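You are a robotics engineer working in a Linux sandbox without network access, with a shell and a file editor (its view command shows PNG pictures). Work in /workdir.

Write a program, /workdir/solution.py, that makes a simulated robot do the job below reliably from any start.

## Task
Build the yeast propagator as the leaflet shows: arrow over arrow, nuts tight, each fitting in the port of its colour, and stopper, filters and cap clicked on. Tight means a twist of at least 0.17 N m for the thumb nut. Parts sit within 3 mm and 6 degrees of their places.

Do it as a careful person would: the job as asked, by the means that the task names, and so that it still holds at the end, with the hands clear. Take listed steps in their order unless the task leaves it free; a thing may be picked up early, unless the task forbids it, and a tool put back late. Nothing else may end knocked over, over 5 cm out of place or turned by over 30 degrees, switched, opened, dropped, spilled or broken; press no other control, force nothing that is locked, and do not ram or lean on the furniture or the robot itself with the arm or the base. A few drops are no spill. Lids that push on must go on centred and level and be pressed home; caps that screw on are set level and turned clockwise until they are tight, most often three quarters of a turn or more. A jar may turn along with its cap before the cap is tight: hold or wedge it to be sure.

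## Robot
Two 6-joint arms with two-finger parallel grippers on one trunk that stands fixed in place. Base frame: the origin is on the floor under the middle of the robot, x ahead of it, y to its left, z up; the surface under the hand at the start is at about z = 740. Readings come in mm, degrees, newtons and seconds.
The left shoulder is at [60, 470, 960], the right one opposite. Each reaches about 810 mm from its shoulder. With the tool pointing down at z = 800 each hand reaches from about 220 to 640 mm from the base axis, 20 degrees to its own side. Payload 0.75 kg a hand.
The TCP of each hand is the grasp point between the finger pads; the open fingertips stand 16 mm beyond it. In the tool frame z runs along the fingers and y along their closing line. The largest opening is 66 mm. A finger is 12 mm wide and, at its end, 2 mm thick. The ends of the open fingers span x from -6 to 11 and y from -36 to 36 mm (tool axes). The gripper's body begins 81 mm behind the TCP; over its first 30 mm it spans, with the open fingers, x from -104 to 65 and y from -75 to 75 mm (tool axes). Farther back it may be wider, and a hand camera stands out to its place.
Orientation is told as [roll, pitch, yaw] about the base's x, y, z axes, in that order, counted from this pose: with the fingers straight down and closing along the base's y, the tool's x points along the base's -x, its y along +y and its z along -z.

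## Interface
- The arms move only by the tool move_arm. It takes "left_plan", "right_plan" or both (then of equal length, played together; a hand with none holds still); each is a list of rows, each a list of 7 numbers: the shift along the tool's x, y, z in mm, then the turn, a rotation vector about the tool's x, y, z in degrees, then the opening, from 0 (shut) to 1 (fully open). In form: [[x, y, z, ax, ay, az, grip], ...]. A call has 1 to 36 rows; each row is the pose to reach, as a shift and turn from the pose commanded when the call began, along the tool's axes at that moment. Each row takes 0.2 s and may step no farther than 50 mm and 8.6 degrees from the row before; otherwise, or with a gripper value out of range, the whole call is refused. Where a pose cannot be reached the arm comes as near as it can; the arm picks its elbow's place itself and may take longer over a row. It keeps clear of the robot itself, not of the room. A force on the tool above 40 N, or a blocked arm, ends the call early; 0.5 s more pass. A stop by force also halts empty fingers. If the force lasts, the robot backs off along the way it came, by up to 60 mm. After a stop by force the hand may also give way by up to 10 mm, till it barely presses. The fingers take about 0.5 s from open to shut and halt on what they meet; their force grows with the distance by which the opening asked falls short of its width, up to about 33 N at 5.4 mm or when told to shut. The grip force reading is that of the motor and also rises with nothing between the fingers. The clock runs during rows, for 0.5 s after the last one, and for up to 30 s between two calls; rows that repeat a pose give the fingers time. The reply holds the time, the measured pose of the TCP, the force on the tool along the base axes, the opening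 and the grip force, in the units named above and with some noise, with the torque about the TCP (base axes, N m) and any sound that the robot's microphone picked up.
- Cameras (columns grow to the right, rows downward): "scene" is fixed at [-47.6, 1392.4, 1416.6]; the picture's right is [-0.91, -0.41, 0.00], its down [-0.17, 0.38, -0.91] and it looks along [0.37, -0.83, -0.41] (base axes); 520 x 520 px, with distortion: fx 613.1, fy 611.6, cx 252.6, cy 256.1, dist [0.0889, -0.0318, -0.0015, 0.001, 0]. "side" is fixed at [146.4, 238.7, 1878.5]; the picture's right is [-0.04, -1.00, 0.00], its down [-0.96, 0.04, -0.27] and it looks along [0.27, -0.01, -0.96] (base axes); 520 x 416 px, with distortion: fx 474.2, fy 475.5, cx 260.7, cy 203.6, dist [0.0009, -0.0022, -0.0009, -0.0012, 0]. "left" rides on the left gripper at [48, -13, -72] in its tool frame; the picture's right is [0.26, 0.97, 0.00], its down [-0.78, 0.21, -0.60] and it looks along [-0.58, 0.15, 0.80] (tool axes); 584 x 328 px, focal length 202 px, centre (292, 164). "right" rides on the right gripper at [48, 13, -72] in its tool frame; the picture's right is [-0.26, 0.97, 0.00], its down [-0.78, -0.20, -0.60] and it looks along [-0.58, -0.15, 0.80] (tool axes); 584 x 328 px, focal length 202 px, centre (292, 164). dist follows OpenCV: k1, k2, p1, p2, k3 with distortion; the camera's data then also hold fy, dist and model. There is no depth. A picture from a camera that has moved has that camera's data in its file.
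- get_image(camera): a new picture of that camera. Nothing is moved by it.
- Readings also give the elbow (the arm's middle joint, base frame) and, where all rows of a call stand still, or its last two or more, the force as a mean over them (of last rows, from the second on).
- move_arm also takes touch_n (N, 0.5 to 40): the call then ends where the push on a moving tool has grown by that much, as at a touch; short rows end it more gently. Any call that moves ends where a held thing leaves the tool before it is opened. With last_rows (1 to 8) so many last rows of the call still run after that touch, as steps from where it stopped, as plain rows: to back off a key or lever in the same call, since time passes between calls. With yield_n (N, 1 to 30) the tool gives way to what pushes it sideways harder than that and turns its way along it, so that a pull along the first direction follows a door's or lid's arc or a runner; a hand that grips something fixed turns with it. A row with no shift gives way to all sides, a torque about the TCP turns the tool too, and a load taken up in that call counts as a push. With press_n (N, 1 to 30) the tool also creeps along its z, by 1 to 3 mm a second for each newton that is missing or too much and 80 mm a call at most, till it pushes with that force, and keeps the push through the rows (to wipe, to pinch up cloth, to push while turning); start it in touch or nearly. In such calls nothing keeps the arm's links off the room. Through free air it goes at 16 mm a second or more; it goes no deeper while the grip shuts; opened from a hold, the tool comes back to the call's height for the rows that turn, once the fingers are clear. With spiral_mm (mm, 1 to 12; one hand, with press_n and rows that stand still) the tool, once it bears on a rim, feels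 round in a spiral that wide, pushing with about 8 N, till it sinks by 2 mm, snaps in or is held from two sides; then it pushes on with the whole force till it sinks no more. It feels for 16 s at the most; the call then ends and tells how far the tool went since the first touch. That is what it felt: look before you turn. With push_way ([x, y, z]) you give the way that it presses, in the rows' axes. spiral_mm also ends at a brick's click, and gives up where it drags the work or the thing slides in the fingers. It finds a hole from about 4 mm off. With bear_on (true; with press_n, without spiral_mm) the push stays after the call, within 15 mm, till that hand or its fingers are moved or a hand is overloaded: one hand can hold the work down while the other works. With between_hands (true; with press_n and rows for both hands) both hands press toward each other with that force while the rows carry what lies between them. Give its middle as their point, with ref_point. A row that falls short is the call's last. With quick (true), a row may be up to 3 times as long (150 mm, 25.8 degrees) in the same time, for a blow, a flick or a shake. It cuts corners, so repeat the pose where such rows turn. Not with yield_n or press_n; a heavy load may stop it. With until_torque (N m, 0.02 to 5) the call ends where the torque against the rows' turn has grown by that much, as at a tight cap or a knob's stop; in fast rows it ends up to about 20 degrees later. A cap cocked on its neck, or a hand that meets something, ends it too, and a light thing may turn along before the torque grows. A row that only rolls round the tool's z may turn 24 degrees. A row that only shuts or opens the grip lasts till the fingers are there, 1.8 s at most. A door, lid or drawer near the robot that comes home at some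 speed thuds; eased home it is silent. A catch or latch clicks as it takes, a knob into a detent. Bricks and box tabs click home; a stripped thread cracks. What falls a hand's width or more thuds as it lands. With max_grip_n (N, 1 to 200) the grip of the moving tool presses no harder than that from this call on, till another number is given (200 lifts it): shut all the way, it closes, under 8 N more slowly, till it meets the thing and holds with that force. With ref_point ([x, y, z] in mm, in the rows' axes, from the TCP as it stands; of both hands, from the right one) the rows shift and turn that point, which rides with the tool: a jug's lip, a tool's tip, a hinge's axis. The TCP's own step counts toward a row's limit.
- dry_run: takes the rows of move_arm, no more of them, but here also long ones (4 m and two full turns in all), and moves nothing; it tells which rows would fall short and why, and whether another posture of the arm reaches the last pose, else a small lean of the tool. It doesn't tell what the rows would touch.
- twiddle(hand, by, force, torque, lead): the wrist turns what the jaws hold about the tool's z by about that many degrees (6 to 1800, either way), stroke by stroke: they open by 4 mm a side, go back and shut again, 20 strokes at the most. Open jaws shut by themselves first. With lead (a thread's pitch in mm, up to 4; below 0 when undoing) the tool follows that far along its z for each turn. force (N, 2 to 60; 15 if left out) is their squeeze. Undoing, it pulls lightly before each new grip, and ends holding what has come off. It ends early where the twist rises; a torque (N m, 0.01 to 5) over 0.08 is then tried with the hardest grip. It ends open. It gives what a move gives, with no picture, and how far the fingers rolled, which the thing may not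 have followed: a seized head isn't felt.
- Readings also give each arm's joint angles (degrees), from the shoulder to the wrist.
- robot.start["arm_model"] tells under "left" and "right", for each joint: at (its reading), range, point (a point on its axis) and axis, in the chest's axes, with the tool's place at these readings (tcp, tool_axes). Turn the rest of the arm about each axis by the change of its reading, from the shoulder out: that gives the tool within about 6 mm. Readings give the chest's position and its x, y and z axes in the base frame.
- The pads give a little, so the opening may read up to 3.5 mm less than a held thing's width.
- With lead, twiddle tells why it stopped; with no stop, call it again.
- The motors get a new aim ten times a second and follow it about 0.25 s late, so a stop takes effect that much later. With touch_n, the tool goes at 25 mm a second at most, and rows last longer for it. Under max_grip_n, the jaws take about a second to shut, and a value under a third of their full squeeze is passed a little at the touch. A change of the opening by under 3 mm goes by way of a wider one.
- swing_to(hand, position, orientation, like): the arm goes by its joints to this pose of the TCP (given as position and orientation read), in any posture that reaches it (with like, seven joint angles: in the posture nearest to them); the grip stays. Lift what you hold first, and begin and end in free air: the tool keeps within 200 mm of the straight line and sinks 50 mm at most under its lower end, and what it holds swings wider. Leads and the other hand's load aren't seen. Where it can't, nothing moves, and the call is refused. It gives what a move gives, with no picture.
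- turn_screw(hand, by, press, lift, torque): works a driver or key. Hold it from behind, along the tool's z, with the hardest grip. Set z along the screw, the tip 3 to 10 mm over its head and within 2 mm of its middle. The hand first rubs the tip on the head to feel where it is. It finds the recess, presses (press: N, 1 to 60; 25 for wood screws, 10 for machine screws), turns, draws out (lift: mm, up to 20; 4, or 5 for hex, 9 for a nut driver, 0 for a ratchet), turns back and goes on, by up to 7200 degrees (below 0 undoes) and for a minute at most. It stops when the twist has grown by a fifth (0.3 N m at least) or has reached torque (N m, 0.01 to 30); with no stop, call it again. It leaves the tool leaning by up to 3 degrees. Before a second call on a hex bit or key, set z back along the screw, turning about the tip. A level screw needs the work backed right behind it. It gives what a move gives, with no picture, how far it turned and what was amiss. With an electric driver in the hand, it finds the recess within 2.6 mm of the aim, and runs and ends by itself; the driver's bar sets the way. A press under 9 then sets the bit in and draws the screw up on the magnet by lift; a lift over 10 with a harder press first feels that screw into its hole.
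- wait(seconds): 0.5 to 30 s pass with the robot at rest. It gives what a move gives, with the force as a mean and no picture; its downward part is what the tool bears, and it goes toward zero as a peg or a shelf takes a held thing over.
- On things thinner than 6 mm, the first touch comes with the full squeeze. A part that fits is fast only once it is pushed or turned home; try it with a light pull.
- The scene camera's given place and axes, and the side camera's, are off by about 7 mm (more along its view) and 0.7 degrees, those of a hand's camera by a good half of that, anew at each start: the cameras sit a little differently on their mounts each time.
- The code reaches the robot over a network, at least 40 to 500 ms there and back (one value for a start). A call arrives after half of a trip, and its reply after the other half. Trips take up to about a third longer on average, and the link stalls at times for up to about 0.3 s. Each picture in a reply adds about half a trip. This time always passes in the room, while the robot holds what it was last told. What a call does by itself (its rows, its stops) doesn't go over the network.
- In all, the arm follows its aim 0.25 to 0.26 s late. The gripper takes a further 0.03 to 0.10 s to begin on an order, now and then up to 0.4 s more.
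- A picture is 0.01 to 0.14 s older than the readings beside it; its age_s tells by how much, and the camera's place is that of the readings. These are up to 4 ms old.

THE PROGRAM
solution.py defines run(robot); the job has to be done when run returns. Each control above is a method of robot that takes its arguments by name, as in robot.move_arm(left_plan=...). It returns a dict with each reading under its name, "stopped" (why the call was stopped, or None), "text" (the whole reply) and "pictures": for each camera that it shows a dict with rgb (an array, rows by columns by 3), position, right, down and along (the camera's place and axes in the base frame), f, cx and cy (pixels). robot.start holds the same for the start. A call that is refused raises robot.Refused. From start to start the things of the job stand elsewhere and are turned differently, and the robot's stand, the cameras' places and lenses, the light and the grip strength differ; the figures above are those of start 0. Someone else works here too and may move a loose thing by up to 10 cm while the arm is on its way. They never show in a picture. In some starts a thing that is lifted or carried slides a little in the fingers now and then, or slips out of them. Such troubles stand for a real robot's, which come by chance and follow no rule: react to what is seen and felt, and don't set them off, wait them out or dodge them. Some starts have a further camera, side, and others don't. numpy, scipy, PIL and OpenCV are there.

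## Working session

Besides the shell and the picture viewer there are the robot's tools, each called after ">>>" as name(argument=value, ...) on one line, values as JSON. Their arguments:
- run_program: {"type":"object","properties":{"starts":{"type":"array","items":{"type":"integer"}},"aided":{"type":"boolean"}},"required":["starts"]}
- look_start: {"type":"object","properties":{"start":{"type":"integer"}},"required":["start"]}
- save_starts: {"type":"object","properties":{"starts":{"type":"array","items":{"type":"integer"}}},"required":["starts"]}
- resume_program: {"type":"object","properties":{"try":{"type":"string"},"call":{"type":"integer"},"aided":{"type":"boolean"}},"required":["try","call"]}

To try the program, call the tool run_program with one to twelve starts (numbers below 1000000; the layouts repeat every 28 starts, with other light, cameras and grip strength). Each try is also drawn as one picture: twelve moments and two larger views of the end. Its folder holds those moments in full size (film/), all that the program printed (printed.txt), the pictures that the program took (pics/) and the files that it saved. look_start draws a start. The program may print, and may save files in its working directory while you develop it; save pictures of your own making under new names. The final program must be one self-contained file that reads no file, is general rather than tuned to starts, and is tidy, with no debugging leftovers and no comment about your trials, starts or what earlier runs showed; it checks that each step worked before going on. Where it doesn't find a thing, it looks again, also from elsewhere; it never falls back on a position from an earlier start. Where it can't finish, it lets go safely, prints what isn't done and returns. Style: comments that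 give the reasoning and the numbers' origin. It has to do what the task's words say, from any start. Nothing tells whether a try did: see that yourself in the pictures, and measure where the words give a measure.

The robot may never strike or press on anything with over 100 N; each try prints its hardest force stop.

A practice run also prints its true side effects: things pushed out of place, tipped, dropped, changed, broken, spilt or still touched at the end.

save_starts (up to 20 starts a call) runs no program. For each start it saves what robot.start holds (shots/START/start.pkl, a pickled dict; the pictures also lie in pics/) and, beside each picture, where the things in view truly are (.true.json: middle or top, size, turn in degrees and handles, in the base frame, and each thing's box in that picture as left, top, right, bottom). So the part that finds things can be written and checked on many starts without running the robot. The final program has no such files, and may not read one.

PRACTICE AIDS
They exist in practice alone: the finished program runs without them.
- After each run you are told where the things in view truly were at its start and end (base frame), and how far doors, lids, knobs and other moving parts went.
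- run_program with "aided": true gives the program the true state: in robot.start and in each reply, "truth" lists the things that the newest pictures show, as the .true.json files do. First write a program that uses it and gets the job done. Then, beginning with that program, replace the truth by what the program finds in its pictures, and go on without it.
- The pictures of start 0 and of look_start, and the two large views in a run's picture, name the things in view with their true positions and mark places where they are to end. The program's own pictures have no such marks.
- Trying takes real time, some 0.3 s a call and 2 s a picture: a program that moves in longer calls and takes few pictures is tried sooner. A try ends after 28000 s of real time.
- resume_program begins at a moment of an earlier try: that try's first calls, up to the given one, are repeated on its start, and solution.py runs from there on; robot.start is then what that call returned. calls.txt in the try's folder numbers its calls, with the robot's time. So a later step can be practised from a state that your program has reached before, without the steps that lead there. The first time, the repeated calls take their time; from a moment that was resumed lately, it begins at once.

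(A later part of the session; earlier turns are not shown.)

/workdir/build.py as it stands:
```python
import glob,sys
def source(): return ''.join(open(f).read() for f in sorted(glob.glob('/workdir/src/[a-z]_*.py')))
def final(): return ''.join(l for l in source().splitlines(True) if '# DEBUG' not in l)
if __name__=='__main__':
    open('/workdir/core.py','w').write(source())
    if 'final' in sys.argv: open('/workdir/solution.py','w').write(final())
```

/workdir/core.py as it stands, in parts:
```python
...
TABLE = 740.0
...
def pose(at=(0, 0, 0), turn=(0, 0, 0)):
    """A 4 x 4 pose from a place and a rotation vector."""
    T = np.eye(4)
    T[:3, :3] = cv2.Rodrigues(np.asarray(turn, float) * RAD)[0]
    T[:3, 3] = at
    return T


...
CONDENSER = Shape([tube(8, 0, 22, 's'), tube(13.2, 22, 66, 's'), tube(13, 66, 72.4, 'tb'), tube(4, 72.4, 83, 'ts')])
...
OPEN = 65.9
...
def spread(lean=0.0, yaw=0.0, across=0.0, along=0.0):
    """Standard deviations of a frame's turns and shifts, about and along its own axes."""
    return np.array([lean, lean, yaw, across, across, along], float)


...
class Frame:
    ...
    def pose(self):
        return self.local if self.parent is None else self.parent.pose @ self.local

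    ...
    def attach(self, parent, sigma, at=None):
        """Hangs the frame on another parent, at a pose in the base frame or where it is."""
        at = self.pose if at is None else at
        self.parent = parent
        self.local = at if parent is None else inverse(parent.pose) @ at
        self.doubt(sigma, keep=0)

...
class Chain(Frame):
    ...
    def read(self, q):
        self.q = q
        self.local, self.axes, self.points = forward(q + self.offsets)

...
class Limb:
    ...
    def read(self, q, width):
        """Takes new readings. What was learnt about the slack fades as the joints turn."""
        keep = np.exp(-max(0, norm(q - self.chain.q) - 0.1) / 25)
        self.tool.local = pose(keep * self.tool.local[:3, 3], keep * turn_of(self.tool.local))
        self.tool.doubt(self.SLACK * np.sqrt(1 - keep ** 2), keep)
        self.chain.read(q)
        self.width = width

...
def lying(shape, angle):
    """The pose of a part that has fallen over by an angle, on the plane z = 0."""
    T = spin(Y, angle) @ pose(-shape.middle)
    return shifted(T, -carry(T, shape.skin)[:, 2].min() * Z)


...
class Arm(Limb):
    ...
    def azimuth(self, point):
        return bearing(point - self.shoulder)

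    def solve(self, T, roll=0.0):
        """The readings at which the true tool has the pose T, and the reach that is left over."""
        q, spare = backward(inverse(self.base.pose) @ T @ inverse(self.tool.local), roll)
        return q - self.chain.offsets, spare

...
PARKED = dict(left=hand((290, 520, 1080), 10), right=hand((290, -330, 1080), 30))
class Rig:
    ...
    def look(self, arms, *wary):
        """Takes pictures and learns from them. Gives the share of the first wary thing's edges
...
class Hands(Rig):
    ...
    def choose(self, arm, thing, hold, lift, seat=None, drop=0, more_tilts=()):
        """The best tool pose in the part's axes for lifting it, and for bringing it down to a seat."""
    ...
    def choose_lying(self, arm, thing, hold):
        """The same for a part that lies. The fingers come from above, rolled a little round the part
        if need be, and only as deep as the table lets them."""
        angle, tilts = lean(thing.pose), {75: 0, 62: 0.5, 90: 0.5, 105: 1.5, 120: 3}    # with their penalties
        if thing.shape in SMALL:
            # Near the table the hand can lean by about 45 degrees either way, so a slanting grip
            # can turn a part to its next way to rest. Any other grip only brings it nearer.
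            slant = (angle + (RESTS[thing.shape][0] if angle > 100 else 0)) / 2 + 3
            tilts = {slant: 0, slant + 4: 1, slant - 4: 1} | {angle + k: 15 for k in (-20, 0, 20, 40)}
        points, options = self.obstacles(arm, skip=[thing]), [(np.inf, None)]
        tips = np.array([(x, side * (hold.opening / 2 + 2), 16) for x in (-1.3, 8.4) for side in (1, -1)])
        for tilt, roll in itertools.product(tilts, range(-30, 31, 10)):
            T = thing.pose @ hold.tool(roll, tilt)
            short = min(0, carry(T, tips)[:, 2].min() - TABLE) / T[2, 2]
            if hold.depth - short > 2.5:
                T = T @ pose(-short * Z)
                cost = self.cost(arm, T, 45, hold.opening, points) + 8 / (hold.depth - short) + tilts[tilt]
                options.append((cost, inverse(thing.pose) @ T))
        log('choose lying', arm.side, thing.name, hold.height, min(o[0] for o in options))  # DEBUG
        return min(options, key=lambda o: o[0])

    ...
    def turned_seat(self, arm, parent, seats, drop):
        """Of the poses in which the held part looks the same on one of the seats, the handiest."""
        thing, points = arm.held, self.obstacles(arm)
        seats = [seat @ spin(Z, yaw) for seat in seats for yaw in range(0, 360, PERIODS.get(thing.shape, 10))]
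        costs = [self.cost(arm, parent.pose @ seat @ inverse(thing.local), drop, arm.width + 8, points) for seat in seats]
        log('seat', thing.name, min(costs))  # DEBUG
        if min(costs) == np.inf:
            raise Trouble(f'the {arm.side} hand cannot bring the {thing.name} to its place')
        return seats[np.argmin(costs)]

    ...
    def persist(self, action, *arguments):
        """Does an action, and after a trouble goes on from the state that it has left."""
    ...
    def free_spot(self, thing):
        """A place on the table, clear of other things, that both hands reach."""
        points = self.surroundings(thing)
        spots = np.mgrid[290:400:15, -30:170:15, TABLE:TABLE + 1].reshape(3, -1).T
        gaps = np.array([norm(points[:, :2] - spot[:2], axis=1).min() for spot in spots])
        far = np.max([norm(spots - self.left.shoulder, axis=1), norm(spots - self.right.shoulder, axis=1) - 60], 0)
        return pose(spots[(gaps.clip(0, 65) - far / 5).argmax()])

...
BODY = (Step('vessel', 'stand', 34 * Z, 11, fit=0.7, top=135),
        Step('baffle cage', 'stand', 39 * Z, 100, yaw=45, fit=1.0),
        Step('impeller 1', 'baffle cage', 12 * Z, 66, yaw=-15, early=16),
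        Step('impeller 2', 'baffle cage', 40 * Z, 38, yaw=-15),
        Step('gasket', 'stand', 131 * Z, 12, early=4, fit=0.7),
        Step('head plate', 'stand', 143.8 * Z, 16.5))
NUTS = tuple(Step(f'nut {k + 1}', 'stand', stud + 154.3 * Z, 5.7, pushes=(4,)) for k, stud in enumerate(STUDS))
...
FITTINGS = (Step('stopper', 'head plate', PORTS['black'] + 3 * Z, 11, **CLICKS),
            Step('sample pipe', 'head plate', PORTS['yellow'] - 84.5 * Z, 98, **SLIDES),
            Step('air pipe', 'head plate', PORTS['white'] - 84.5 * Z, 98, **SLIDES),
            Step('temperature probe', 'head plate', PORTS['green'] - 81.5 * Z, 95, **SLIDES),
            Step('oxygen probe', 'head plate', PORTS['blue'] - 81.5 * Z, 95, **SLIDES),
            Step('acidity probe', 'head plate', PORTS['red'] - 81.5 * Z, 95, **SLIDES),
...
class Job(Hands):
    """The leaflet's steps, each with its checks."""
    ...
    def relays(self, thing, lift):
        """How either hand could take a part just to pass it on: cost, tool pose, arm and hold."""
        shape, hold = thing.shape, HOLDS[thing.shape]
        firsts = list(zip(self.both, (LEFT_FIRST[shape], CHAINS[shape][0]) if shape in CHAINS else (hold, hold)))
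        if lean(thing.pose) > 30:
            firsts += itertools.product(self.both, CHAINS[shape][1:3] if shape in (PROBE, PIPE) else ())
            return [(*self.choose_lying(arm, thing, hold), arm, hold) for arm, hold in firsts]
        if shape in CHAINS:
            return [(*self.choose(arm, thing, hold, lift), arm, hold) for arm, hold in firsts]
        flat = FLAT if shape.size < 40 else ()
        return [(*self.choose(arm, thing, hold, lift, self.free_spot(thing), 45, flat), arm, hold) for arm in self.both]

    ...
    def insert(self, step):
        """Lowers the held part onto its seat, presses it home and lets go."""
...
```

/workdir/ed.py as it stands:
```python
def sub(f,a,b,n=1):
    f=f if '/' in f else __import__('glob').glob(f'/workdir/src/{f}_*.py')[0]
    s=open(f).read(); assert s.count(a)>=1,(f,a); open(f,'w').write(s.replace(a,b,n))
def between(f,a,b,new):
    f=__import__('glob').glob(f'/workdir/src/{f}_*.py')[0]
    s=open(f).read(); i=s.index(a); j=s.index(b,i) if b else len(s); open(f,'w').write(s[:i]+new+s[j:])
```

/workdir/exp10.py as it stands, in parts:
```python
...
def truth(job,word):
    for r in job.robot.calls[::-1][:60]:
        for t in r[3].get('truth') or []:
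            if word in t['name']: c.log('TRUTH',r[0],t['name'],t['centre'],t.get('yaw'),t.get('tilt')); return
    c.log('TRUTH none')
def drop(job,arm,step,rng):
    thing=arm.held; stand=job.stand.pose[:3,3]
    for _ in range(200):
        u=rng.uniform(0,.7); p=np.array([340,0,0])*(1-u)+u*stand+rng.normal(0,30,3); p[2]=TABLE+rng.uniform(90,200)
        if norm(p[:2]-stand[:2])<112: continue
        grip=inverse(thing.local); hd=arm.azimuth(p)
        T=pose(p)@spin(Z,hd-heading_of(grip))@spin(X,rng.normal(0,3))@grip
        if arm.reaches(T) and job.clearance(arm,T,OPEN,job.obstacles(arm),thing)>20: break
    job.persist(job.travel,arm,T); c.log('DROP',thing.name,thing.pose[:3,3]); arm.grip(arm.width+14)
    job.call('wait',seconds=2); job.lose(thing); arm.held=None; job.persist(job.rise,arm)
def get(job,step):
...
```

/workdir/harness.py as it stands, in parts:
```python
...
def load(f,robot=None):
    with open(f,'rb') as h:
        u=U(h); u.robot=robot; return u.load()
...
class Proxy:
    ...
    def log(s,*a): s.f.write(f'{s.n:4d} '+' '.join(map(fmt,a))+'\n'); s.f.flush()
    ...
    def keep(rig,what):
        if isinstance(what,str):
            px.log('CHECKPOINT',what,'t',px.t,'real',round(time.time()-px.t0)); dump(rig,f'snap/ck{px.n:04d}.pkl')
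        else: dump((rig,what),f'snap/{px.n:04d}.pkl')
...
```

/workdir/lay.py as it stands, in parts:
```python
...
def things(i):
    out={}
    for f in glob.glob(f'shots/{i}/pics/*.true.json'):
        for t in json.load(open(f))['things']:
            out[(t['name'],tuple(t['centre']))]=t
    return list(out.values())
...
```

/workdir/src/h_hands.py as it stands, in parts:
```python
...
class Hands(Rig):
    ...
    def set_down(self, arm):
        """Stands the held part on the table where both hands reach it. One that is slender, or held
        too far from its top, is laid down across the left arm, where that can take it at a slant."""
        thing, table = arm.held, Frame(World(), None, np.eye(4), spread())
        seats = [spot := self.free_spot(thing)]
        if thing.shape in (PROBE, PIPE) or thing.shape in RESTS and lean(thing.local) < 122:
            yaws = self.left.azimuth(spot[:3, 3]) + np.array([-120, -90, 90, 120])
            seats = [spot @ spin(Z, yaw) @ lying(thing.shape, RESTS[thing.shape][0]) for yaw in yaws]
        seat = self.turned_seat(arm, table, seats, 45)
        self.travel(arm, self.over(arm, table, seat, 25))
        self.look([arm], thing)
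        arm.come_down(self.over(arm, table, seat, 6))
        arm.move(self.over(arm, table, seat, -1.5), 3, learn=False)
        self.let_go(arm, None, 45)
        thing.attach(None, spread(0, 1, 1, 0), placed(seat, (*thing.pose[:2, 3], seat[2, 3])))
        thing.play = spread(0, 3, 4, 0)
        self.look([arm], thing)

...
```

```bash
cd /workdir; cat > t57.py <<'E'
import harness,core as c,numpy as np,time
from core import *
c.log=lambda *a:None
job,views=harness.load('runs/044_start59/snap/0374.pkl')
for a in job.both: a.read(a.solve(PARKED[a.side])[0],OPEN)
job.world.things=[t for t in job.world.things if t.parent is not None or t.shape.size>60]
th=job.parts['nut 1']; job.world.things.append(th); print(job.free_spot(th)[:3,3],job.stand.pose[:3,3])
for at in (job.free_spot(th)[:2,3],(300,120),(330,60),(370,0)):
    row=[]
    for yaw in range(-180,180,30):
        th.attach(None,spread(),pose((*at,TABLE),Z*(yaw+job.left.azimuth(np.array([*at,0]))))@lying(th.shape,90))
        r=job.relays(th,45); row.append(f'{yaw}:{r[0][0]:.0f},{r[1][0]:.0f}')
    print(at,*row)
E
python t57.py
```

```text
[290.  30. 740.] [526.97 257.15 740.  ]
[290.  30.] -180:9,17 -150:20,18 -120:19,19 -90:18,20 -60:17,10 -30:17,5 0:16,4 30:17,3 60:5,8 90:3,17 120:4,16 150:5,17
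(300, 120) -180:9,19 -150:20,21 -120:19,22 -90:18,21 -60:2,8 -30:2,5 0:2,5 30:2,21 60:3,21 90:16,17 120:4,17 150:5,17
(330, 60) -180:9,18 -150:20,19 -120:19,19 -90:18,5 -60:5,9 -30:17,5 0:16,4 30:17,7 60:5,17 90:5,17 120:5,16 150:5,17
(370, 0) -180:9,18 -150:5,4 -120:4,4 -90:5,5 -60:17,9 -30:17,5 0:16,4 30:17,6 60:17,17 90:5,17 120:4,16 150:5,17
```

```bash
cd /workdir; sed -i 's/np.array(\[-120, -90, 90, 120\])/np.array([120, 150])/' src/h_hands.py t56.py; python build.py; python t56.py
```

```text
nut 1 90 (330, 60) ['l5/0', 'l5/0', 'l9/0', 'r19/infX', 'l4/0', 'r4/1']
nut 1 90 (430, -40) ['r17/0l4/0', 'l8/0', 'l7/0', 'l4/0', 'r7/0', 'r4/1']
nut 1 180 (330, 60) ['l4/infX', 'l5/infX', 'l6/infX', 'r6/1l5/0', 'l4/infX', 'r5/1l5/0']
nut 1 180 (430, -40) ['r17/611linfX', 'l6/infX', 'r5/1l5/0', 'r5/1l5/0', 'r6/1l5/0', 'r5/1l5/0']
cap 90 (330, 60) ['l6/1', 'l5/1', 'l11/0', 'r19/infX', 'l4/1', 'r5/1']
cap 90 (430, -40) ['r17/0l5/1', 'l14/0', 'l9/1', 'r5/1', 'r9/0', 'r5/1']
stopper 90 (330, 60) ['l8/0', 'l6/0', 'l11/0', 'r19/infX', 'l5/0', 'r5/1']
stopper 90 (430, -40) ['r18/0l5/0', 'r17/0l5/0', 'l8/0', 'l5/0', 'r8/0', 'r5/1']
stopper 180 (330, 60) ['l5/infX', 'l5/infX', 'l7/infX', 'r7/4l6/0', 'l5/infX', 'r6/4l6/0']
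stopper 180 (430, -40) ['r17/687linfX', 'l7/infX', 'r6/4l6/0', 'r6/4l6/0', 'r6/4l6/0', 'r6/4l6/0']
exhaust filter 60.5 (330, 60) ['l2/1', 'l4/1', 'l8/1', 'r5/1', 'l3/1', 'r4/1']
exhaust filter 60.5 (430, -40) ['r17/0l4/1', 'l5/1', 'l5/1', 'r4/1', 'r5/1', 'r4/1']
exhaust filter 149 (330, 60) ['l3/infX', 'l5/infX', 'l7/infX', 'r19/106l5/1', 'l3/infX', 'r4/1l5/1']
exhaust filter 149 (430, -40) ['r17/infX', 'l7/infX', 'r6/1l5/1', 'l4/infX', 'r6/1l5/1', 'r4/1l5/1']
air filter 71 (330, 60) ['l3/1', 'l4/1', 'l8/1', 'r19/1', 'l3/1', 'r4/1']
air filter 71 (430, -40) ['r17/0l4/1', 'l6/1', 'l5/1', 'r4/1', 'r6/1', 'r4/1']
air filter 141.5 (330, 60) ['l3/4l4/1', 'l4/4l4/1', 'l7/4l4/1', 'r10/1l5/1', 'l3/4l4/1', 'r4/1l5/1']
air filter 141.5 (430, -40) ['r7/1l5/1', 'l6/5l4/1', 'r5/1l5/1', 'r4/1l5/1', 'r6/1l5/1', 'r4/1l5/1']
```

```bash
cd /workdir; cat plan.py; time python plan.py 1 13 22 | cut -c1-400
```

```text
"""offline dry run of all plans on the true layouts"""
import sys,types,pickle,time,traceback,harness,lay
import core as c, numpy as np
from core import *
np.set_printoptions(precision=0)
def build(s):
    d=pickle.load(open(f'shots/{s}/start.pkl','rb')); job=Job(types.SimpleNamespace(start=d,Refused=KeyError)); P=job.parts
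    T=lay.things(s); cnt={}
    N={'propagator stand':('stand',90),'culture vessel':('vessel',0),'vessel gasket':('gasket',0),'head plate':('head plate',90),'baffle cage':('baffle cage',45),'impeller':('impeller ',0),'thumb nut':('nut ',0),'acidity probe':('rack',0)}
    for t in T:
        if t['name'] in N:
            n,o=N[t['name']]
            if n[-1]==' ': cnt[n]=cnt.get(n,0)+1; n+=str(cnt[n])
            P[n].local=pose((*t['centre'][:2],TABLE),Z*(t['yaw']+o))
    if not P['rack'].local[2,3]:
        t=[t for t in T if t['name']=='exhaust condenser'][0]; P['rack'].local=pose((*t['centre'][:2],TABLE),Z*t['yaw'])@pose(-230*X)
    job.world.things+=[t for t in P.values() if t.pose[2,3]>700]
    rng=np.random.default_rng(s+SEED)
    for t in P.values():
        if t.pose[2,3]<700:
            pts=np.vstack([carry(k.pose,k.shape.skin) for k in job.world.things])
            while True:
                p=rng.uniform((430,P['stand'].pose[1,3]-430),(550,P['stand'].pose[1,3]-120))
                g=norm(pts[:,:2]-p,axis=1).min()
                if 40<g<(55 if HARD else 200) and carry(inverse(P['rack'].pose),(*p,0))[1]*0==0 and (carry(inverse(P['rack'].pose),(*p,0))[1]<0 or carry(inverse(P['rack'].pose),(*p,0))[0]<-40): break
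            t.local=pose((*p,TABLE)); job.world.things.append(t)
    for a in job.both: a.read(a.solve(PARKED[a.side])[0],OPEN)
    return job
def one(s):
    job=build(s); out=[]; st=dict(gap=99,spare=99,n=0)
    def follow(arm,path,**o):
        pts=job.obstacles(arm,skip=[st['thing']]); q=arm.chain.q
        for T in path:
            q,sp=arm.solve(T,q[3]); st['spare']=min(st['spare'],sp)
            if not((q>LOWEST).all() and (q<HIGHEST).all()): out.append(f'!LIMIT {arm.side} {q}')
            g=job.clearance(arm,T,arm.width,pts)
            if g<min(st['gap'],-.5):
                st['c'].append(f"@{traceback.extract_stack()[-2].name}/{traceback.extract_stack()[-3].name} {arm.side[0]} {T[:3,3]} {g:.0f} "+min(job.world.things,key=lambda t:99 if t is st['thing'] else job.clearance(arm,T,arm.width,carry(t.pose,t.shape.skin))).name)
            st['gap']=min(st['gap'],g)
        arm.read(q,arm.opening or arm.width); st['n']+=len(path)+4
        return dict(text='click',left_wrist_torque=[0,0,.5])
    def grip(arm,o,**k):
        arm.width=o or arm.width-13*bool(arm.opening); arm.opening=o
    def hop(arm,q,rate=0): follow(arm,[arm.place(q)])
    Arm.hop=hop; Job.check_seat=lambda *a:0
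    def press(a,f,p): job.clicks+=1
    Arm.follow=follow; Arm.grip=grip; Arm.press=press
    job.look=lambda *a:1.0; job.report=lambda *a:0; job.twist=lambda r:(1,1); job.reply={'left_wrist_force':[0,0,0],'right_wrist_force':[0,0,0],'left_grasp_force':0,'right_grasp_force':0}
    def log(*a):
        if a[0]=='choose': st['c'].append(f"{a[1][0]}{min(a[3]):.0f}/{np.argmin(a[3])}")
        if a[0]=='meet': st['c'].append('m'+','.join(f'{x:.0f}' for x in a[1]))
        if a[0]=='seat': st['c'].append(f"s{a[2]:.0f}")
        if a[0]=='travel' and a[4]<min(a[3],3)-1: st['c'].append(f"T{a[4]}")
        if a[0]=='down' and '-d' in sys.argv: print(st['thing'].name,a[1],np.array2string(a[8],precision=1),a[9],a[10])
        if a[0]=='stroke': st['c'].append(f"k{a[2]}")
    c.log=log
    take=job.take
    def tk(arm,thing,hold,tool,lift):
        k=job.cost(arm,thing.pose@tool,lift,hold.opening,job.obstacles(arm,skip=[thing])); st['used']=max(st['used'],k); st['c'].append(f'<{arm.side[0]}{k:.0f}t{180-lean(tool):.0f}>'); take(arm,thing,hold,tool,lift)
    job.take=tk
    t0=time.time()
    st.update(c=[]); boxed=job.boxed_in()
    if boxed: out.append('!boxed '+str([b.name for b in boxed]))
    for step,aside in [(b,True) for b in boxed]+[(b,False) for b in BODY+NUTS+FITTINGS]:
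        st.update(thing=job.parts[step.name],gap=99,spare=99,c=[],used=0)
        try:
            job.mount(step,aside)
            if step in NUTS and not aside: job.turns[step.name]=4.6; job.run_down(step)
        except Trouble as e:
            out.append(f'!{step.name}: {e} {st["c"]} {st["thing"].pose[:2,3]} {job.stand.pose[:2,3]} {job.parts["rack"].pose[:2,3]} {turn_of(job.parts["rack"].pose)}')
            for a in job.both: a.held=None; a.read(a.solve(PARKED[a.side])[0],OPEN)
            st['thing'].attach(job.parts[step.onto],spread(),job.parts[step.onto].pose@step.seat); continue
        bad=st['gap']<-.5 or st['spare']<5 or any(x[0] in 's' and float(x[1:].split('/')[0])>12 for x in st['c']) or st['used']>10
        out.append(('!' if bad else '')+step.name[:5]+':'+','.join(st['c'])+(f" gap{st['gap']:.0f} sp{st['spare']:.0f}" if bad else ''))
    return f"{s} t{time.time()-t0:.0f} rows{st['n']} "+' '.join(o for o in out if VERB or o[0]=='!')
VERB='-v' in sys.argv; HARD='-h' in sys.argv; SEED=100*('-s' in sys.argv)
if __name__=='__main__':
    from multiprocessing import Pool
    S=[int(a) for a in sys.argv[1:] if a[0]!='-'] or range(28)
    for r in Pool(2).imap(one,S): print(r,flush=True)
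1 t32 rows4102 
13 t35 rows5227 
22 t37 rows3971 
real	1m9.553s
user	1m43.732s
sys	0m0.571s
```

```bash
cd /workdir; sed -i 's/np.array(\[120, 150\])/np.array([-60, 120, 150])/' src/h_hands.py t56.py; python build.py; python t56.py; python plan.py -v 1 | tr ' ' '\n' | grep -E "conde|probe|acid|oxy|temp|air|sampl" | head -30
```

```text
nut 1 90 (330, 60) ['l5/0', 'l5/0', 'l9/0', 'r19/4r10/1', 'l4/0', 'r4/1']
nut 1 90 (430, -40) ['r17/0l4/0', 'l8/0', 'l7/0', 'l4/0', 'r7/0', 'r4/1']
nut 1 180 (330, 60) ['l4/2r10/1', 'l5/2r10/1', 'l6/2r10/1', 'r6/1l5/0', 'l4/2r10/1', 'r5/1l5/0']
nut 1 180 (430, -40) ['r17/611linfX', 'l6/2r10/1', 'r5/1l5/0', 'r5/1l5/0', 'r6/1l5/0', 'r5/1l5/0']
cap 90 (330, 60) ['l6/1', 'l5/1', 'l11/0', 'r19/4r11/1', 'l4/1', 'r5/1']
cap 90 (430, -40) ['r17/0l5/1', 'l14/0', 'l9/1', 'r5/1', 'r9/0', 'r5/1']
stopper 90 (330, 60) ['l8/0', 'l6/0', 'l11/0', 'r19/4r11/1', 'l5/0', 'r5/1']
stopper 90 (430, -40) ['r18/0l5/0', 'r17/0l5/0', 'l8/0', 'l5/0', 'r8/0', 'r5/1']
stopper 180 (330, 60) ['l5/5r11/1', 'l5/5r11/1', 'l7/5r11/1', 'r7/4l6/0', 'l5/5r11/1', 'r6/4l6/0']
stopper 180 (430, -40) ['r17/687linfX', 'l7/5r11/1', 'r6/4l6/0', 'r6/4l6/0', 'r6/4l6/0', 'r6/4l6/0']
exhaust filter 60.5 (330, 60) ['l2/1', 'l4/1', 'l8/1', 'r5/1', 'l3/1', 'r4/1']
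exhaust filter 60.5 (430, -40) ['r17/0l4/1', 'l5/1', 'l5/1', 'r4/1', 'r5/1', 'r4/1']
exhaust filter 149 (330, 60) ['l3/2l2/1', 'l5/2l2/1', 'l7/2l2/1', 'r19/106l5/1', 'l3/2l2/1', 'r4/1l5/1']
exhaust filter 149 (430, -40) ['r17/infX', 'l7/2l2/1', 'r6/1l5/1', 'l4/2l2/1', 'r6/1l5/1', 'r4/1l5/1']
air filter 71 (330, 60) ['l3/1', 'l4/1', 'l8/1', 'r19/1', 'l3/1', 'r4/1']
air filter 71 (430, -40) ['r17/0l4/1', 'l6/1', 'l5/1', 'r4/1', 'r6/1', 'r4/1']
air filter 141.5 (330, 60) ['l3/1l3/1', 'l4/1l3/1', 'l7/2l3/1', 'r10/1l5/1', 'l3/1l3/1', 'r4/1l5/1']
air filter 141.5 (430, -40) ['r7/1l5/1', 'l6/1l3/1', 'r5/1l5/1', 'r4/1l5/1', 'r6/1l5/1', 'r4/1l5/1']
sampl:linf/0,l4/2,r6/2,<l4t65>,m340,9,945,m340,-8,901,s4
air
tempe:linf/0,l4/0,r9/2,<l4t75>,m340,9,938,m340,-8,901,s2
oxyge:l7/3,<l3t32>,s2
acidi:l4/3,<l0t32>,s2
conde:linf/0,l2/0,r4/0,<l2t72>,m340,5,931,m340,-5,901,s0
air
```

```bash
cd /workdir; cat > e_9.py <<'E'
from ed import *
sub('h',"{angle + k: 15 for k in (-20, 0, 20, 40)}","{angle + k: 15 for k in (-20, 0, 20, 40) if angle + k < 145}")
sub('h',"if min(costs) == np.inf:","if min(costs) > 60:")
sub('i',"""            return [(*self.choose(arm, thing, hold, lift), arm, hold) for arm, hold in firsts]
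""","""            firsts = firsts[1:] if shape is CONDENSER else firsts   # from the left it would pass twice
            return [(*self.choose(arm, thing, hold, lift), arm, hold) for arm, hold in firsts]
""")
E
python e_9.py; python build.py; sed -n '1,/^def main/p' exp10.py | head -n -1 | sed 's/def drop(job,arm,step,rng):/def drop(job,arm,step,rng,tip=0):/; s/spin(X,rng.normal(0,3))@grip/spin(X,rng.normal(0,3)+tip*rng.choice([-1,1]))@grip/; s/p\[2\]=TABLE+rng.uniform(90,200)/p[2]=TABLE+rng.uniform(70,150 if tip else 200); p[0]=max(p[0],345)/' > exp11.py; cat >> exp11.py <<'E'
def main(robot,job):
    c.print=lambda *a:c.log('PRINT',*a); globals()['print']=c.print
    job=Job(robot); job.persist(job.survey); rng=np.random.default_rng(int(job.stand.pose[0,3]*1000))
    for k in (0,1,4,5): job.persist(job.mount,BODY[k])
    job.world.things.remove(job.parts['baffle cage'])
    c.keep(job,'body')
    small=[NUTS[0],FITTINGS[0],*FITTINGS[7:]]
    for step in rng.permutation(small)[:3]:
        try:
            job.persist(first,job,step,True); arm=job.left if job.left.held else job.right
            drop(job,arm,step,rng,35); ok=get(job,step); c.log('RESULT',step.name,ok)
            if ok:
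                c.log('HELD',job.look([job.left],job.left.held))
                if step.onto=='head plate': job.persist(job.mount,step); c.log('MOUNTED',step.name)
                else: job.persist(job.set_down,job.left)
        except (Trouble,robot.Refused) as t: c.log('FAILED3',t)
    for step in rng.permutation(FITTINGS[1:7])[:2]:
        try:
            job.persist(first,job,step,False); arm=job.left if job.left.held else job.right
            for k in range(2):
                drop(job,arm,step,rng,20*k); ok=get(job,step); arm=job.left; c.log('RESULT',step.name,ok); truth(job,step.name.replace('condenser','exhaust condenser'))
                if not ok: break
            else: job.persist(job.mount,step); c.log('MOUNTED',step.name)
        except (Trouble,robot.Refused) as t: c.log('FAILED2',t)
E
cat > solution.py <<'E'
import sys; sys.path.insert(0,'/workdir')
import harness, exp11
def run(robot): harness.run(robot,exp11.main)
E
grep -n "def drop" -A8 exp11.py; cat exp4.py
```

```text
9:def drop(job,arm,step,rng,tip=0):
10-    thing=arm.held; stand=job.stand.pose[:3,3]
11-    for _ in range(200):
12-        u=rng.uniform(0,.7); p=np.array([340,0,0])*(1-u)+u*stand+rng.normal(0,30,3); p[2]=TABLE+rng.uniform(70,150 if tip else 200); p[0]=max(p[0],345)
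13-        if norm(p[:2]-stand[:2])<112: continue
14-        grip=inverse(thing.local); hd=arm.azimuth(p)
15-        T=pose(p)@spin(Z,hd-heading_of(grip))@spin(X,rng.normal(0,3)+tip*rng.choice([-1,1]))@grip
16-        if arm.reaches(T) and job.clearance(arm,T,OPEN,job.obstacles(arm),thing)>20: break
17-    job.persist(job.travel,arm,T); c.log('DROP',thing.name,thing.pose[:3,3]); arm.grip(arm.width+14)
import core as c
def main(robot,job):
    if job is None: return c.run(robot)
    job.reply=robot.start
    try:
        job.build(); print('built')
    except (c.Trouble,robot.Refused) as t: job.give_up(t)
```

>>> run_program(starts=[41,44,45,47,52,53,54,55,57,58,59,62], aided=true)

```text
start 41: the program ran to its end; ended at 4809 s after 2005 calls; force stops 0; side effects: none; picture: runs/045_start41/film.png
truly, at the start (base frame, mm): propagator stand middle [490.0, 150.0, 821.0], turned -90.0 degrees; culture vessel middle [352.0, 363.0, 792.0], turned -88.0 degrees; baffle cage middle [347.0, -20.0, 782.0], turned -90.0 degrees; impeller middle [309.0, -132.0, 754.0], turned -108.0 degrees; impeller middle [295.0, -268.0, 754.0], turned -107.0 degrees; vessel gasket middle [364.0, 577.0, 746.0], turned -92.0 degrees; head plate middle [554.0, 423.0, 754.0], turned -87.0 degrees; acidity probe middle [637.0, -45.0, 820.0], turned -111.0 degrees; oxygen probe middle [620.0, -88.0, 820.0], turned -111.0 degrees; temperature probe middle [604.0, -131.0, 820.0], turned -111.0 degrees; air pipe middle [588.0, -174.0, 815.0], turned -111.0 degrees; sample pipe middle [571.0, -217.0, 815.0], turned -111.0 degrees; exhaust condenser middle [555.0, -260.0, 867.0], turned -111.0 degrees; thumb nut middle [419.0, -118.0, 752.0], turned 17.0 degrees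; thumb nut middle [399.0, -215.0, 752.0], turned -18.0 degrees; thumb nut middle [475.0, -298.0, 752.0], turned 38.0 degrees
truly, at the end (base frame, mm): propagator stand middle [490.0, 150.0, 821.0], turned -90.0 degrees; culture vessel middle [489.0, 150.0, 826.0], turned -105.0 degrees; baffle cage middle [488.0, 149.0, 821.0], turned -87.0 degrees; impeller middle [309.0, -132.0, 754.0], turned -108.0 degrees; impeller middle [295.0, -268.0, 754.0], turned -107.0 degrees; vessel gasket middle [489.0, 150.0, 877.0], turned -150.0 degrees; head plate middle [491.0, 150.0, 897.0], turned -90.0 degrees; acidity probe middle [528.0, 171.0, 869.0], turned -133.0 degrees; oxygen probe middle [620.0, -88.0, 820.0], turned -111.0 degrees; temperature probe middle [604.0, -131.0, 820.0], turned -111.0 degrees; air pipe middle [491.0, 193.0, 864.0], turned 64.0 degrees; sample pipe middle [571.0, -217.0, 815.0], turned -111.0 degrees; exhaust condenser middle [555.0, -260.0, 867.0], turned -111.0 degrees; thumb nut middle [419.0, -118.0, 752.0], turned 17.0 degrees; thumb nut middle [399.0, -215.0, 752.0], turned -18.0 degrees; thumb nut middle [475.0, -298.0, 752.0], turned 38.0 degrees

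start 44: the simulator could not run this start; take another

start 45: the program ran to its end; ended at 4463 s after 1949 calls; force stops 6, the hardest at 40 N; side effects: none; picture: runs/045_start45/film.png
truly, at the start (base frame, mm): propagator stand middle [490.0, 250.0, 821.0], turned -90.0 degrees; culture vessel middle [348.0, 440.0, 792.0], turned -93.0 degrees; baffle cage middle [329.0, 75.0, 782.0], turned -89.0 degrees; impeller middle [284.0, -32.0, 754.0], turned -79.0 degrees; impeller middle [316.0, -130.0, 754.0], turned -70.0 degrees; vessel gasket middle [334.0, 623.0, 746.0], turned -98.0 degrees; head plate middle [559.0, 491.0, 754.0], turned -92.0 degrees; acidity probe middle [600.0, 98.0, 820.0], turned -86.0 degrees; oxygen probe middle [603.0, 52.0, 820.0], turned -86.0 degrees; temperature probe middle [607.0, 6.0, 820.0], turned -86.0 degrees; air pipe middle [610.0, -40.0, 815.0], turned -86.0 degrees; sample pipe middle [613.0, -86.0, 815.0], turned -86.0 degrees; exhaust condenser middle [617.0, -132.0, 867.0], turned -86.0 degrees; thumb nut middle [399.0, -37.0, 752.0], turned 23.0 degrees; thumb nut middle [432.0, -148.0, 752.0], turned 0.0 degrees; thumb nut middle [472.0, -193.0, 752.0], turned -22.0 degrees
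truly, at the end (base frame, mm): propagator stand middle [490.0, 250.0, 821.0], turned -90.0 degrees; culture vessel middle [491.0, 250.0, 826.0], turned -104.0 degrees; baffle cage middle [492.0, 249.0, 821.0], turned -90.0 degrees; impeller middle [284.0, -32.0, 754.0], turned -79.0 degrees; impeller middle [316.0, -130.0, 754.0], turned -70.0 degrees; vessel gasket middle [491.0, 249.0, 877.0], turned -157.0 degrees; head plate middle [491.0, 250.0, 897.0], turned -90.0 degrees; acidity probe middle [600.0, 98.0, 820.0], turned -86.0 degrees; oxygen probe middle [528.0, 228.0, 869.0], turned -78.0 degrees; temperature probe middle [607.0, 6.0, 820.0], turned -86.0 degrees; air pipe middle [491.0, 292.0, 864.0], turned 133.0 degrees; sample pipe middle [613.0, -86.0, 815.0], turned -86.0 degrees; exhaust condenser middle [617.0, -132.0, 867.0], turned -86.0 degrees; thumb nut middle [399.0, -37.0, 752.0], turned 23.0 degrees; thumb nut middle [432.0, -148.0, 752.0], turned 0.0 degrees; thumb nut middle [472.0, -193.0, 752.0], turned -22.0 degrees

start 47: the simulator could not run this start; take another

start 52: the program ran to its end; ended at 4419 s after 1751 calls; force stops 0; side effects: yp air filter on the floor; picture: runs/045_start52/film.png
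truly, at the start (base frame, mm): propagator stand middle [526.0, 242.0, 821.0], turned -91.0 degrees; culture vessel middle [334.0, 337.0, 792.0], turned -87.0 degrees; baffle cage middle [338.0, 159.0, 782.0], turned -86.0 degrees; impeller middle [303.0, 14.0, 754.0], turned -114.0 degrees; impeller middle [304.0, -136.0, 754.0], turned -116.0 degrees; vessel gasket middle [340.0, 610.0, 746.0], turned -104.0 degrees; head plate middle [557.0, 538.0, 754.0], turned -90.0 degrees; acidity probe middle [600.0, 17.0, 820.0], turned -98.0 degrees; oxygen probe middle [594.0, -28.0, 820.0], turned -98.0 degrees; temperature probe middle [587.0, -74.0, 820.0], turned -98.0 degrees; air pipe middle [581.0, -119.0, 815.0], turned -98.0 degrees; sample pipe middle [574.0, -165.0, 815.0], turned -98.0 degrees; exhaust condenser middle [567.0, -211.0, 867.0], turned -98.0 degrees; thumb nut middle [377.0, 3.0, 752.0], turned 22.0 degrees; thumb nut middle [386.0, -51.0, 752.0], turned 39.0 degrees; thumb nut middle [380.0, -130.0, 752.0], turned 21.0 degrees
truly, at the end (base frame, mm): propagator stand middle [526.0, 242.0, 821.0], turned -91.0 degrees; culture vessel middle [527.0, 242.0, 826.0], turned -97.0 degrees; baffle cage middle [527.0, 242.0, 821.0], turned -91.0 degrees; impeller middle [303.0, 14.0, 754.0], turned -114.0 degrees; impeller middle [304.0, -136.0, 754.0], turned -116.0 degrees; vessel gasket middle [526.0, 242.0, 877.0], turned -177.0 degrees; head plate middle [526.0, 242.0, 897.0], turned -91.0 degrees; acidity probe middle [600.0, 17.0, 820.0], turned -98.0 degrees; oxygen probe middle [594.0, -28.0, 820.0], turned -98.0 degrees; temperature probe middle [587.0, -74.0, 820.0], turned -98.0 degrees; air pipe middle [581.0, -119.0, 815.0],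 turned -98.0 degrees; sample pipe middle [161.0, -17.0, 53.0], turned 171.0 degrees; exhaust condenser middle [526.0, 242.0, 930.0], turned 80.0 degrees; thumb nut middle [377.0, 3.0, 752.0], turned 22.0 degrees; thumb nut middle [353.0, 75.0, 752.0], turned -74.0 degrees; thumb nut middle [380.0, -130.0, 752.0], turned 21.0 degrees

start 53: the program ran to its end; ended at 3449 s after 1508 calls; force stops 3, the hardest at 40 N; side effects: none; picture: runs/045_start53/film.png
truly, at the start (base frame, mm): propagator stand middle [490.0, 150.0, 821.0], turned -90.0 degrees; culture vessel middle [335.0, 351.0, 792.0], turned -90.0 degrees; baffle cage middle [356.0, -26.0, 782.0], turned -95.0 degrees; impeller middle [336.0, -156.0, 754.0], turned -90.0 degrees; impeller middle [315.0, -244.0, 754.0], turned -110.0 degrees; vessel gasket middle [344.0, 530.0, 746.0], turned -93.0 degrees; head plate middle [542.0, 479.0, 754.0], turned -95.0 degrees; acidity probe middle [590.0, -55.0, 820.0], turned -78.0 degrees; oxygen probe middle [600.0, -100.0, 820.0], turned -78.0 degrees; temperature probe middle [609.0, -145.0, 820.0], turned -78.0 degrees; air pipe middle [618.0, -190.0, 815.0], turned -78.0 degrees; sample pipe middle [628.0, -235.0, 815.0], turned -78.0 degrees; exhaust condenser middle [637.0, -280.0, 867.0], turned -78.0 degrees; thumb nut middle [424.0, -141.0, 752.0], turned 1.0 degrees; thumb nut middle [399.0, -203.0, 752.0], turned -4.0 degrees; thumb nut middle [487.0, -289.0, 752.0], turned -6.0 degrees
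truly, at the end (base frame, mm): propagator stand middle [490.0, 150.0, 821.0], turned -90.0 degrees; culture vessel middle [490.0, 149.0, 826.0], turned -110.0 degrees; baffle cage middle [490.0, 150.0, 821.0], turned -90.0 degrees; impeller middle [336.0, -156.0, 754.0], turned -90.0 degrees; impeller middle [315.0, -244.0, 754.0], turned -110.0 degrees; vessel gasket middle [491.0, 150.0, 877.0], turned -153.0 degrees; head plate middle [490.0, 149.0, 897.0], turned -90.0 degrees; acidity probe middle [590.0, -55.0, 820.0], turned -78.0 degrees; oxygen probe middle [95.0, 179.0, 54.0], turned -141.0 degrees; temperature probe middle [490.0, 106.0, 869.0], turned -102.0 degrees; air pipe middle [618.0, -190.0, 815.0], turned -78.0 degrees; sample pipe middle [628.0, -235.0, 815.0], turned -78.0 degrees; exhaust condenser middle [637.0, -281.0, 867.0], turned -78.0 degrees; thumb nut middle [424.0, -141.0, 752.0], turned 1.0 degrees; thumb nut middle [334.0, 3.0, 752.0], turned -157.0 degrees; thumb nut middle [487.0, -289.0, 752.0], turned -6.0 degrees

start 54: the simulator could not run this start; take another

start 55: the program ran to its end; ended at 4250 s after 1823 calls; force stops 0; side effects: yp yellow on the floor; picture: runs/045_start55/film.png
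truly, at the start (base frame, mm): propagator stand middle [490.0, 150.0, 821.0], turned -90.0 degrees; culture vessel middle [328.0, 360.0, 792.0], turned -91.0 degrees; baffle cage middle [317.0, 36.0, 782.0], turned -89.0 degrees; impeller middle [314.0, -147.0, 754.0], turned -111.0 degrees; impeller middle [285.0, -239.0, 754.0], turned -86.0 degrees; vessel gasket middle [337.0, 543.0, 746.0], turned -88.0 degrees; head plate middle [546.0, 451.0, 754.0], turned -95.0 degrees; acidity probe middle [652.0, -63.0, 820.0], turned -99.0 degrees; oxygen probe middle [644.0, -108.0, 820.0], turned -99.0 degrees; temperature probe middle [636.0, -154.0, 820.0], turned -99.0 degrees; air pipe middle [629.0, -199.0, 815.0], turned -99.0 degrees; sample pipe middle [621.0, -244.0, 815.0], turned -99.0 degrees; exhaust condenser middle [614.0, -290.0, 867.0], turned -99.0 degrees; thumb nut middle [297.0, -60.0, 752.0], turned 3.0 degrees; thumb nut middle [412.0, -153.0, 752.0], turned -20.0 degrees; thumb nut middle [347.0, -267.0, 752.0], turned 6.0 degrees
truly, at the end (base frame, mm): propagator stand middle [490.0, 150.0, 821.0], turned -90.0 degrees; culture vessel middle [491.0, 149.0, 826.0], turned -110.0 degrees; baffle cage middle [491.0, 149.0, 821.0], turned -90.0 degrees; impeller middle [314.0, -147.0, 754.0], turned -111.0 degrees; impeller middle [285.0, -239.0, 754.0], turned -86.0 degrees; vessel gasket middle [490.0, 150.0, 877.0], turned -137.0 degrees; head plate middle [490.0, 149.0, 897.0], turned -90.0 degrees; acidity probe middle [652.0, -63.0, 820.0], turned -99.0 degrees; oxygen probe middle [644.0, -108.0, 820.0], turned -99.0 degrees; temperature probe middle [491.0, 106.0, 869.0], turned 12.0 degrees; air pipe middle [629.0, -199.0, 815.0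], turned -99.0 degrees; sample pipe middle [357.0, 39.0, 7.0], turned -80.0 degrees; exhaust condenser middle [614.0, -290.0, 867.0], turned -99.0 degrees; thumb nut middle [297.0, -60.0, 752.0], turned 3.0 degrees; thumb nut middle [412.0, -153.0, 752.0], turned -20.0 degrees; thumb nut middle [347.0, -267.0, 752.0], turned 6.0 degrees

start 57: the program ran to its end; ended at 2493 s after 986 calls; force stops 5, the hardest at 40 N; side effects: none; picture: runs/045_start57/film.png
truly, at the start (base frame, mm): propagator stand middle [532.0, 326.0, 821.0], turned -86.0 degrees; culture vessel middle [370.0, 542.0, 792.0], turned -95.0 degrees; baffle cage middle [330.0, 179.0, 782.0], turned -79.0 degrees; impeller middle [316.0, 64.0, 754.0], turned -91.0 degrees; impeller middle [308.0, -6.0, 754.0], turned -91.0 degrees; vessel gasket middle [372.0, 726.0, 746.0], turned -85.0 degrees; head plate middle [559.0, 592.0, 754.0], turned -91.0 degrees; acidity probe middle [630.0, 150.0, 820.0], turned -100.0 degrees; oxygen probe middle [622.0, 105.0, 820.0], turned -100.0 degrees; temperature probe middle [613.0, 59.0, 820.0], turned -100.0 degrees; air pipe middle [605.0, 14.0, 815.0], turned -100.0 degrees; sample pipe middle [597.0, -31.0, 815.0], turned -100.0 degrees; exhaust condenser middle [588.0, -76.0, 867.0], turned -100.0 degrees; thumb nut middle [397.0, 54.0, 752.0], turned 1.0 degrees; thumb nut middle [509.0, 38.0, 752.0], turned -10.0 degrees; thumb nut middle [352.0, -68.0, 752.0], turned 24.0 degrees
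truly, at the end (base frame, mm): propagator stand middle [532.0, 326.0, 821.0], turned -86.0 degrees; culture vessel middle [533.0, 326.0, 826.0], turned -123.0 degrees; baffle cage middle [533.0, 327.0, 821.0], turned -87.0 degrees; impeller middle [315.0, 64.0, 754.0], turned -91.0 degrees; impeller middle [308.0, -6.0, 754.0], turned -91.0 degrees; vessel gasket middle [534.0, 326.0, 877.0], turned -142.0 degrees; head plate middle [532.0, 326.0, 897.0], turned -86.0 degrees; acidity probe middle [630.0, 150.0, 820.0], turned -100.0 degrees; oxygen probe middle [622.0, 105.0, 820.0], turned -100.0 degrees; temperature probe middle [535.0, 283.0, 869.0], turned -62.0 degrees; air pipe middle [605.0, 14.0, 815.0], turned -100.0 degrees; sample pipe middle [497.0, 302.0, 864.0], turned 177.0 degrees; exhaust condenser middle [588.0, -76.0, 867.0], turned -100.0 degrees; thumb nut middle [388.0, 50.0, 752.0], turned 0.0 degrees; thumb nut middle [284.0, 153.0, 752.0], turned -163.0 degrees; thumb nut middle [352.0, -68.0, 752.0], turned 24.0 degrees

start 58: the program ran to its end; ended at 3954 s after 1733 calls; force stops 6, the hardest at 40 N; side effects: none; picture: runs/045_start58/film.png
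truly, at the start (base frame, mm): propagator stand middle [524.0, 157.0, 821.0], turned -88.0 degrees; culture vessel middle [342.0, 353.0, 792.0], turned -88.0 degrees; baffle cage middle [314.0, 64.0, 782.0], turned -91.0 degrees; impeller middle [329.0, -150.0, 754.0], turned -124.0 degrees; impeller middle [315.0, -254.0, 754.0], turned -78.0 degrees; vessel gasket middle [331.0, 564.0, 746.0], turned -83.0 degrees; head plate middle [552.0, 470.0, 754.0], turned -86.0 degrees; acidity probe middle [606.0, -65.0, 820.0], turned -71.0 degrees; oxygen probe middle [621.0, -109.0, 820.0], turned -71.0 degrees; temperature probe middle [636.0, -152.0, 820.0], turned -71.0 degrees; air pipe middle [650.0, -196.0, 815.0], turned -71.0 degrees; sample pipe middle [665.0, -239.0, 815.0], turned -71.0 degrees; exhaust condenser middle [680.0, -283.0, 867.0], turned -71.0 degrees; thumb nut middle [280.0, -58.0, 752.0], turned -1.0 degrees; thumb nut middle [342.0, -58.0, 752.0], turned -21.0 degrees; thumb nut middle [414.0, -185.0, 752.0], turned 22.0 degrees
truly, at the end (base frame, mm): propagator stand middle [524.0, 157.0, 821.0], turned -88.0 degrees; culture vessel middle [524.0, 157.0, 826.0], turned -86.0 degrees; baffle cage middle [525.0, 156.0, 821.0], turned -88.0 degrees; impeller middle [329.0, -150.0, 754.0], turned -124.0 degrees; impeller middle [315.0, -254.0, 754.0], turned -78.0 degrees; vessel gasket middle [525.0, 156.0, 877.0], turned -142.0 degrees; head plate middle [525.0, 156.0, 897.0], turned -88.0 degrees; acidity probe middle [562.0, 179.0, 869.0], turned 175.0 degrees; oxygen probe middle [621.0, -109.0, 820.0], turned -71.0 degrees; temperature probe middle [320.0, 142.0, 748.0], turned 5.0 degrees; air pipe middle [650.0, -196.0, 815.0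], turned -71.0 degrees; sample pipe middle [665.0, -239.0, 815.0], turned -71.0 degrees; exhaust condenser middle [680.0, -283.0, 867.0], turned -71.0 degrees; thumb nut middle [280.0, -58.0, 752.0], turned -1.0 degrees; thumb nut middle [342.0, -58.0, 752.0], turned -21.0 degrees; thumb nut middle [305.0, 105.0, 752.0], turned -6.0 degrees

start 59: the simulator could not run this start; take another

start 62: the program ran to its end; ended at 3816 s after 1866 calls; force stops 0; side effects: none; picture: runs/045_start62/film.png
truly, at the start (base frame, mm): propagator stand middle [537.0, 240.0, 821.0], turned -89.0 degrees; culture vessel middle [351.0, 445.0, 792.0], turned -97.0 degrees; baffle cage middle [353.0, 87.0, 782.0], turned -90.0 degrees; impeller middle [287.0, -39.0, 754.0], turned -84.0 degrees; impeller middle [302.0, -148.0, 754.0], turned -55.0 degrees; vessel gasket middle [357.0, 640.0, 746.0], turned -91.0 degrees; head plate middle [544.0, 549.0, 754.0], turned -87.0 degrees; acidity probe middle [561.0, 73.0, 820.0], turned -73.0 degrees; oxygen probe middle [575.0, 29.0, 820.0], turned -73.0 degrees; temperature probe middle [589.0, -15.0, 820.0], turned -73.0 degrees; air pipe middle [603.0, -59.0, 815.0], turned -73.0 degrees; sample pipe middle [616.0, -102.0, 815.0], turned -73.0 degrees; exhaust condenser middle [630.0, -146.0, 867.0], turned -73.0 degrees; thumb nut middle [386.0, -23.0, 752.0], turned 14.0 degrees; thumb nut middle [409.0, -90.0, 752.0], turned 6.0 degrees; thumb nut middle [490.0, -186.0, 752.0], turned 7.0 degrees
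truly, at the end (base frame, mm): propagator stand middle [537.0, 240.0, 821.0], turned -89.0 degrees; culture vessel middle [536.0, 239.0, 826.0], turned -125.0 degrees; baffle cage middle [536.0, 239.0, 821.0], turned -89.0 degrees; impeller middle [287.0, -39.0, 754.0], turned -84.0 degrees; impeller middle [302.0, -148.0, 754.0], turned -55.0 degrees; vessel gasket middle [536.0, 240.0, 877.0], turned -161.0 degrees; head plate middle [537.0, 240.0, 897.0], turned -89.0 degrees; acidity probe middle [575.0, 262.0, 869.0], turned -105.0 degrees; oxygen probe middle [575.0, 29.0, 820.0], turned -73.0 degrees; temperature probe middle [589.0, -15.0, 820.0], turned -73.0 degrees; air pipe middle [603.0, -59.0, 815.0], turned -73.0 degrees; sample pipe middle [616.0, -102.0, 815.0], turned -73.0 degrees; exhaust condenser middle [537.0, 240.0, 930.0], turned -136.0 degrees; thumb nut middle [254.0, -6.0, 752.0], turned -167.0 degrees; thumb nut middle [409.0, -90.0, 752.0], turned 6.0 degrees; thumb nut middle [490.0, -186.0, 752.0], turned 7.0 degrees
```

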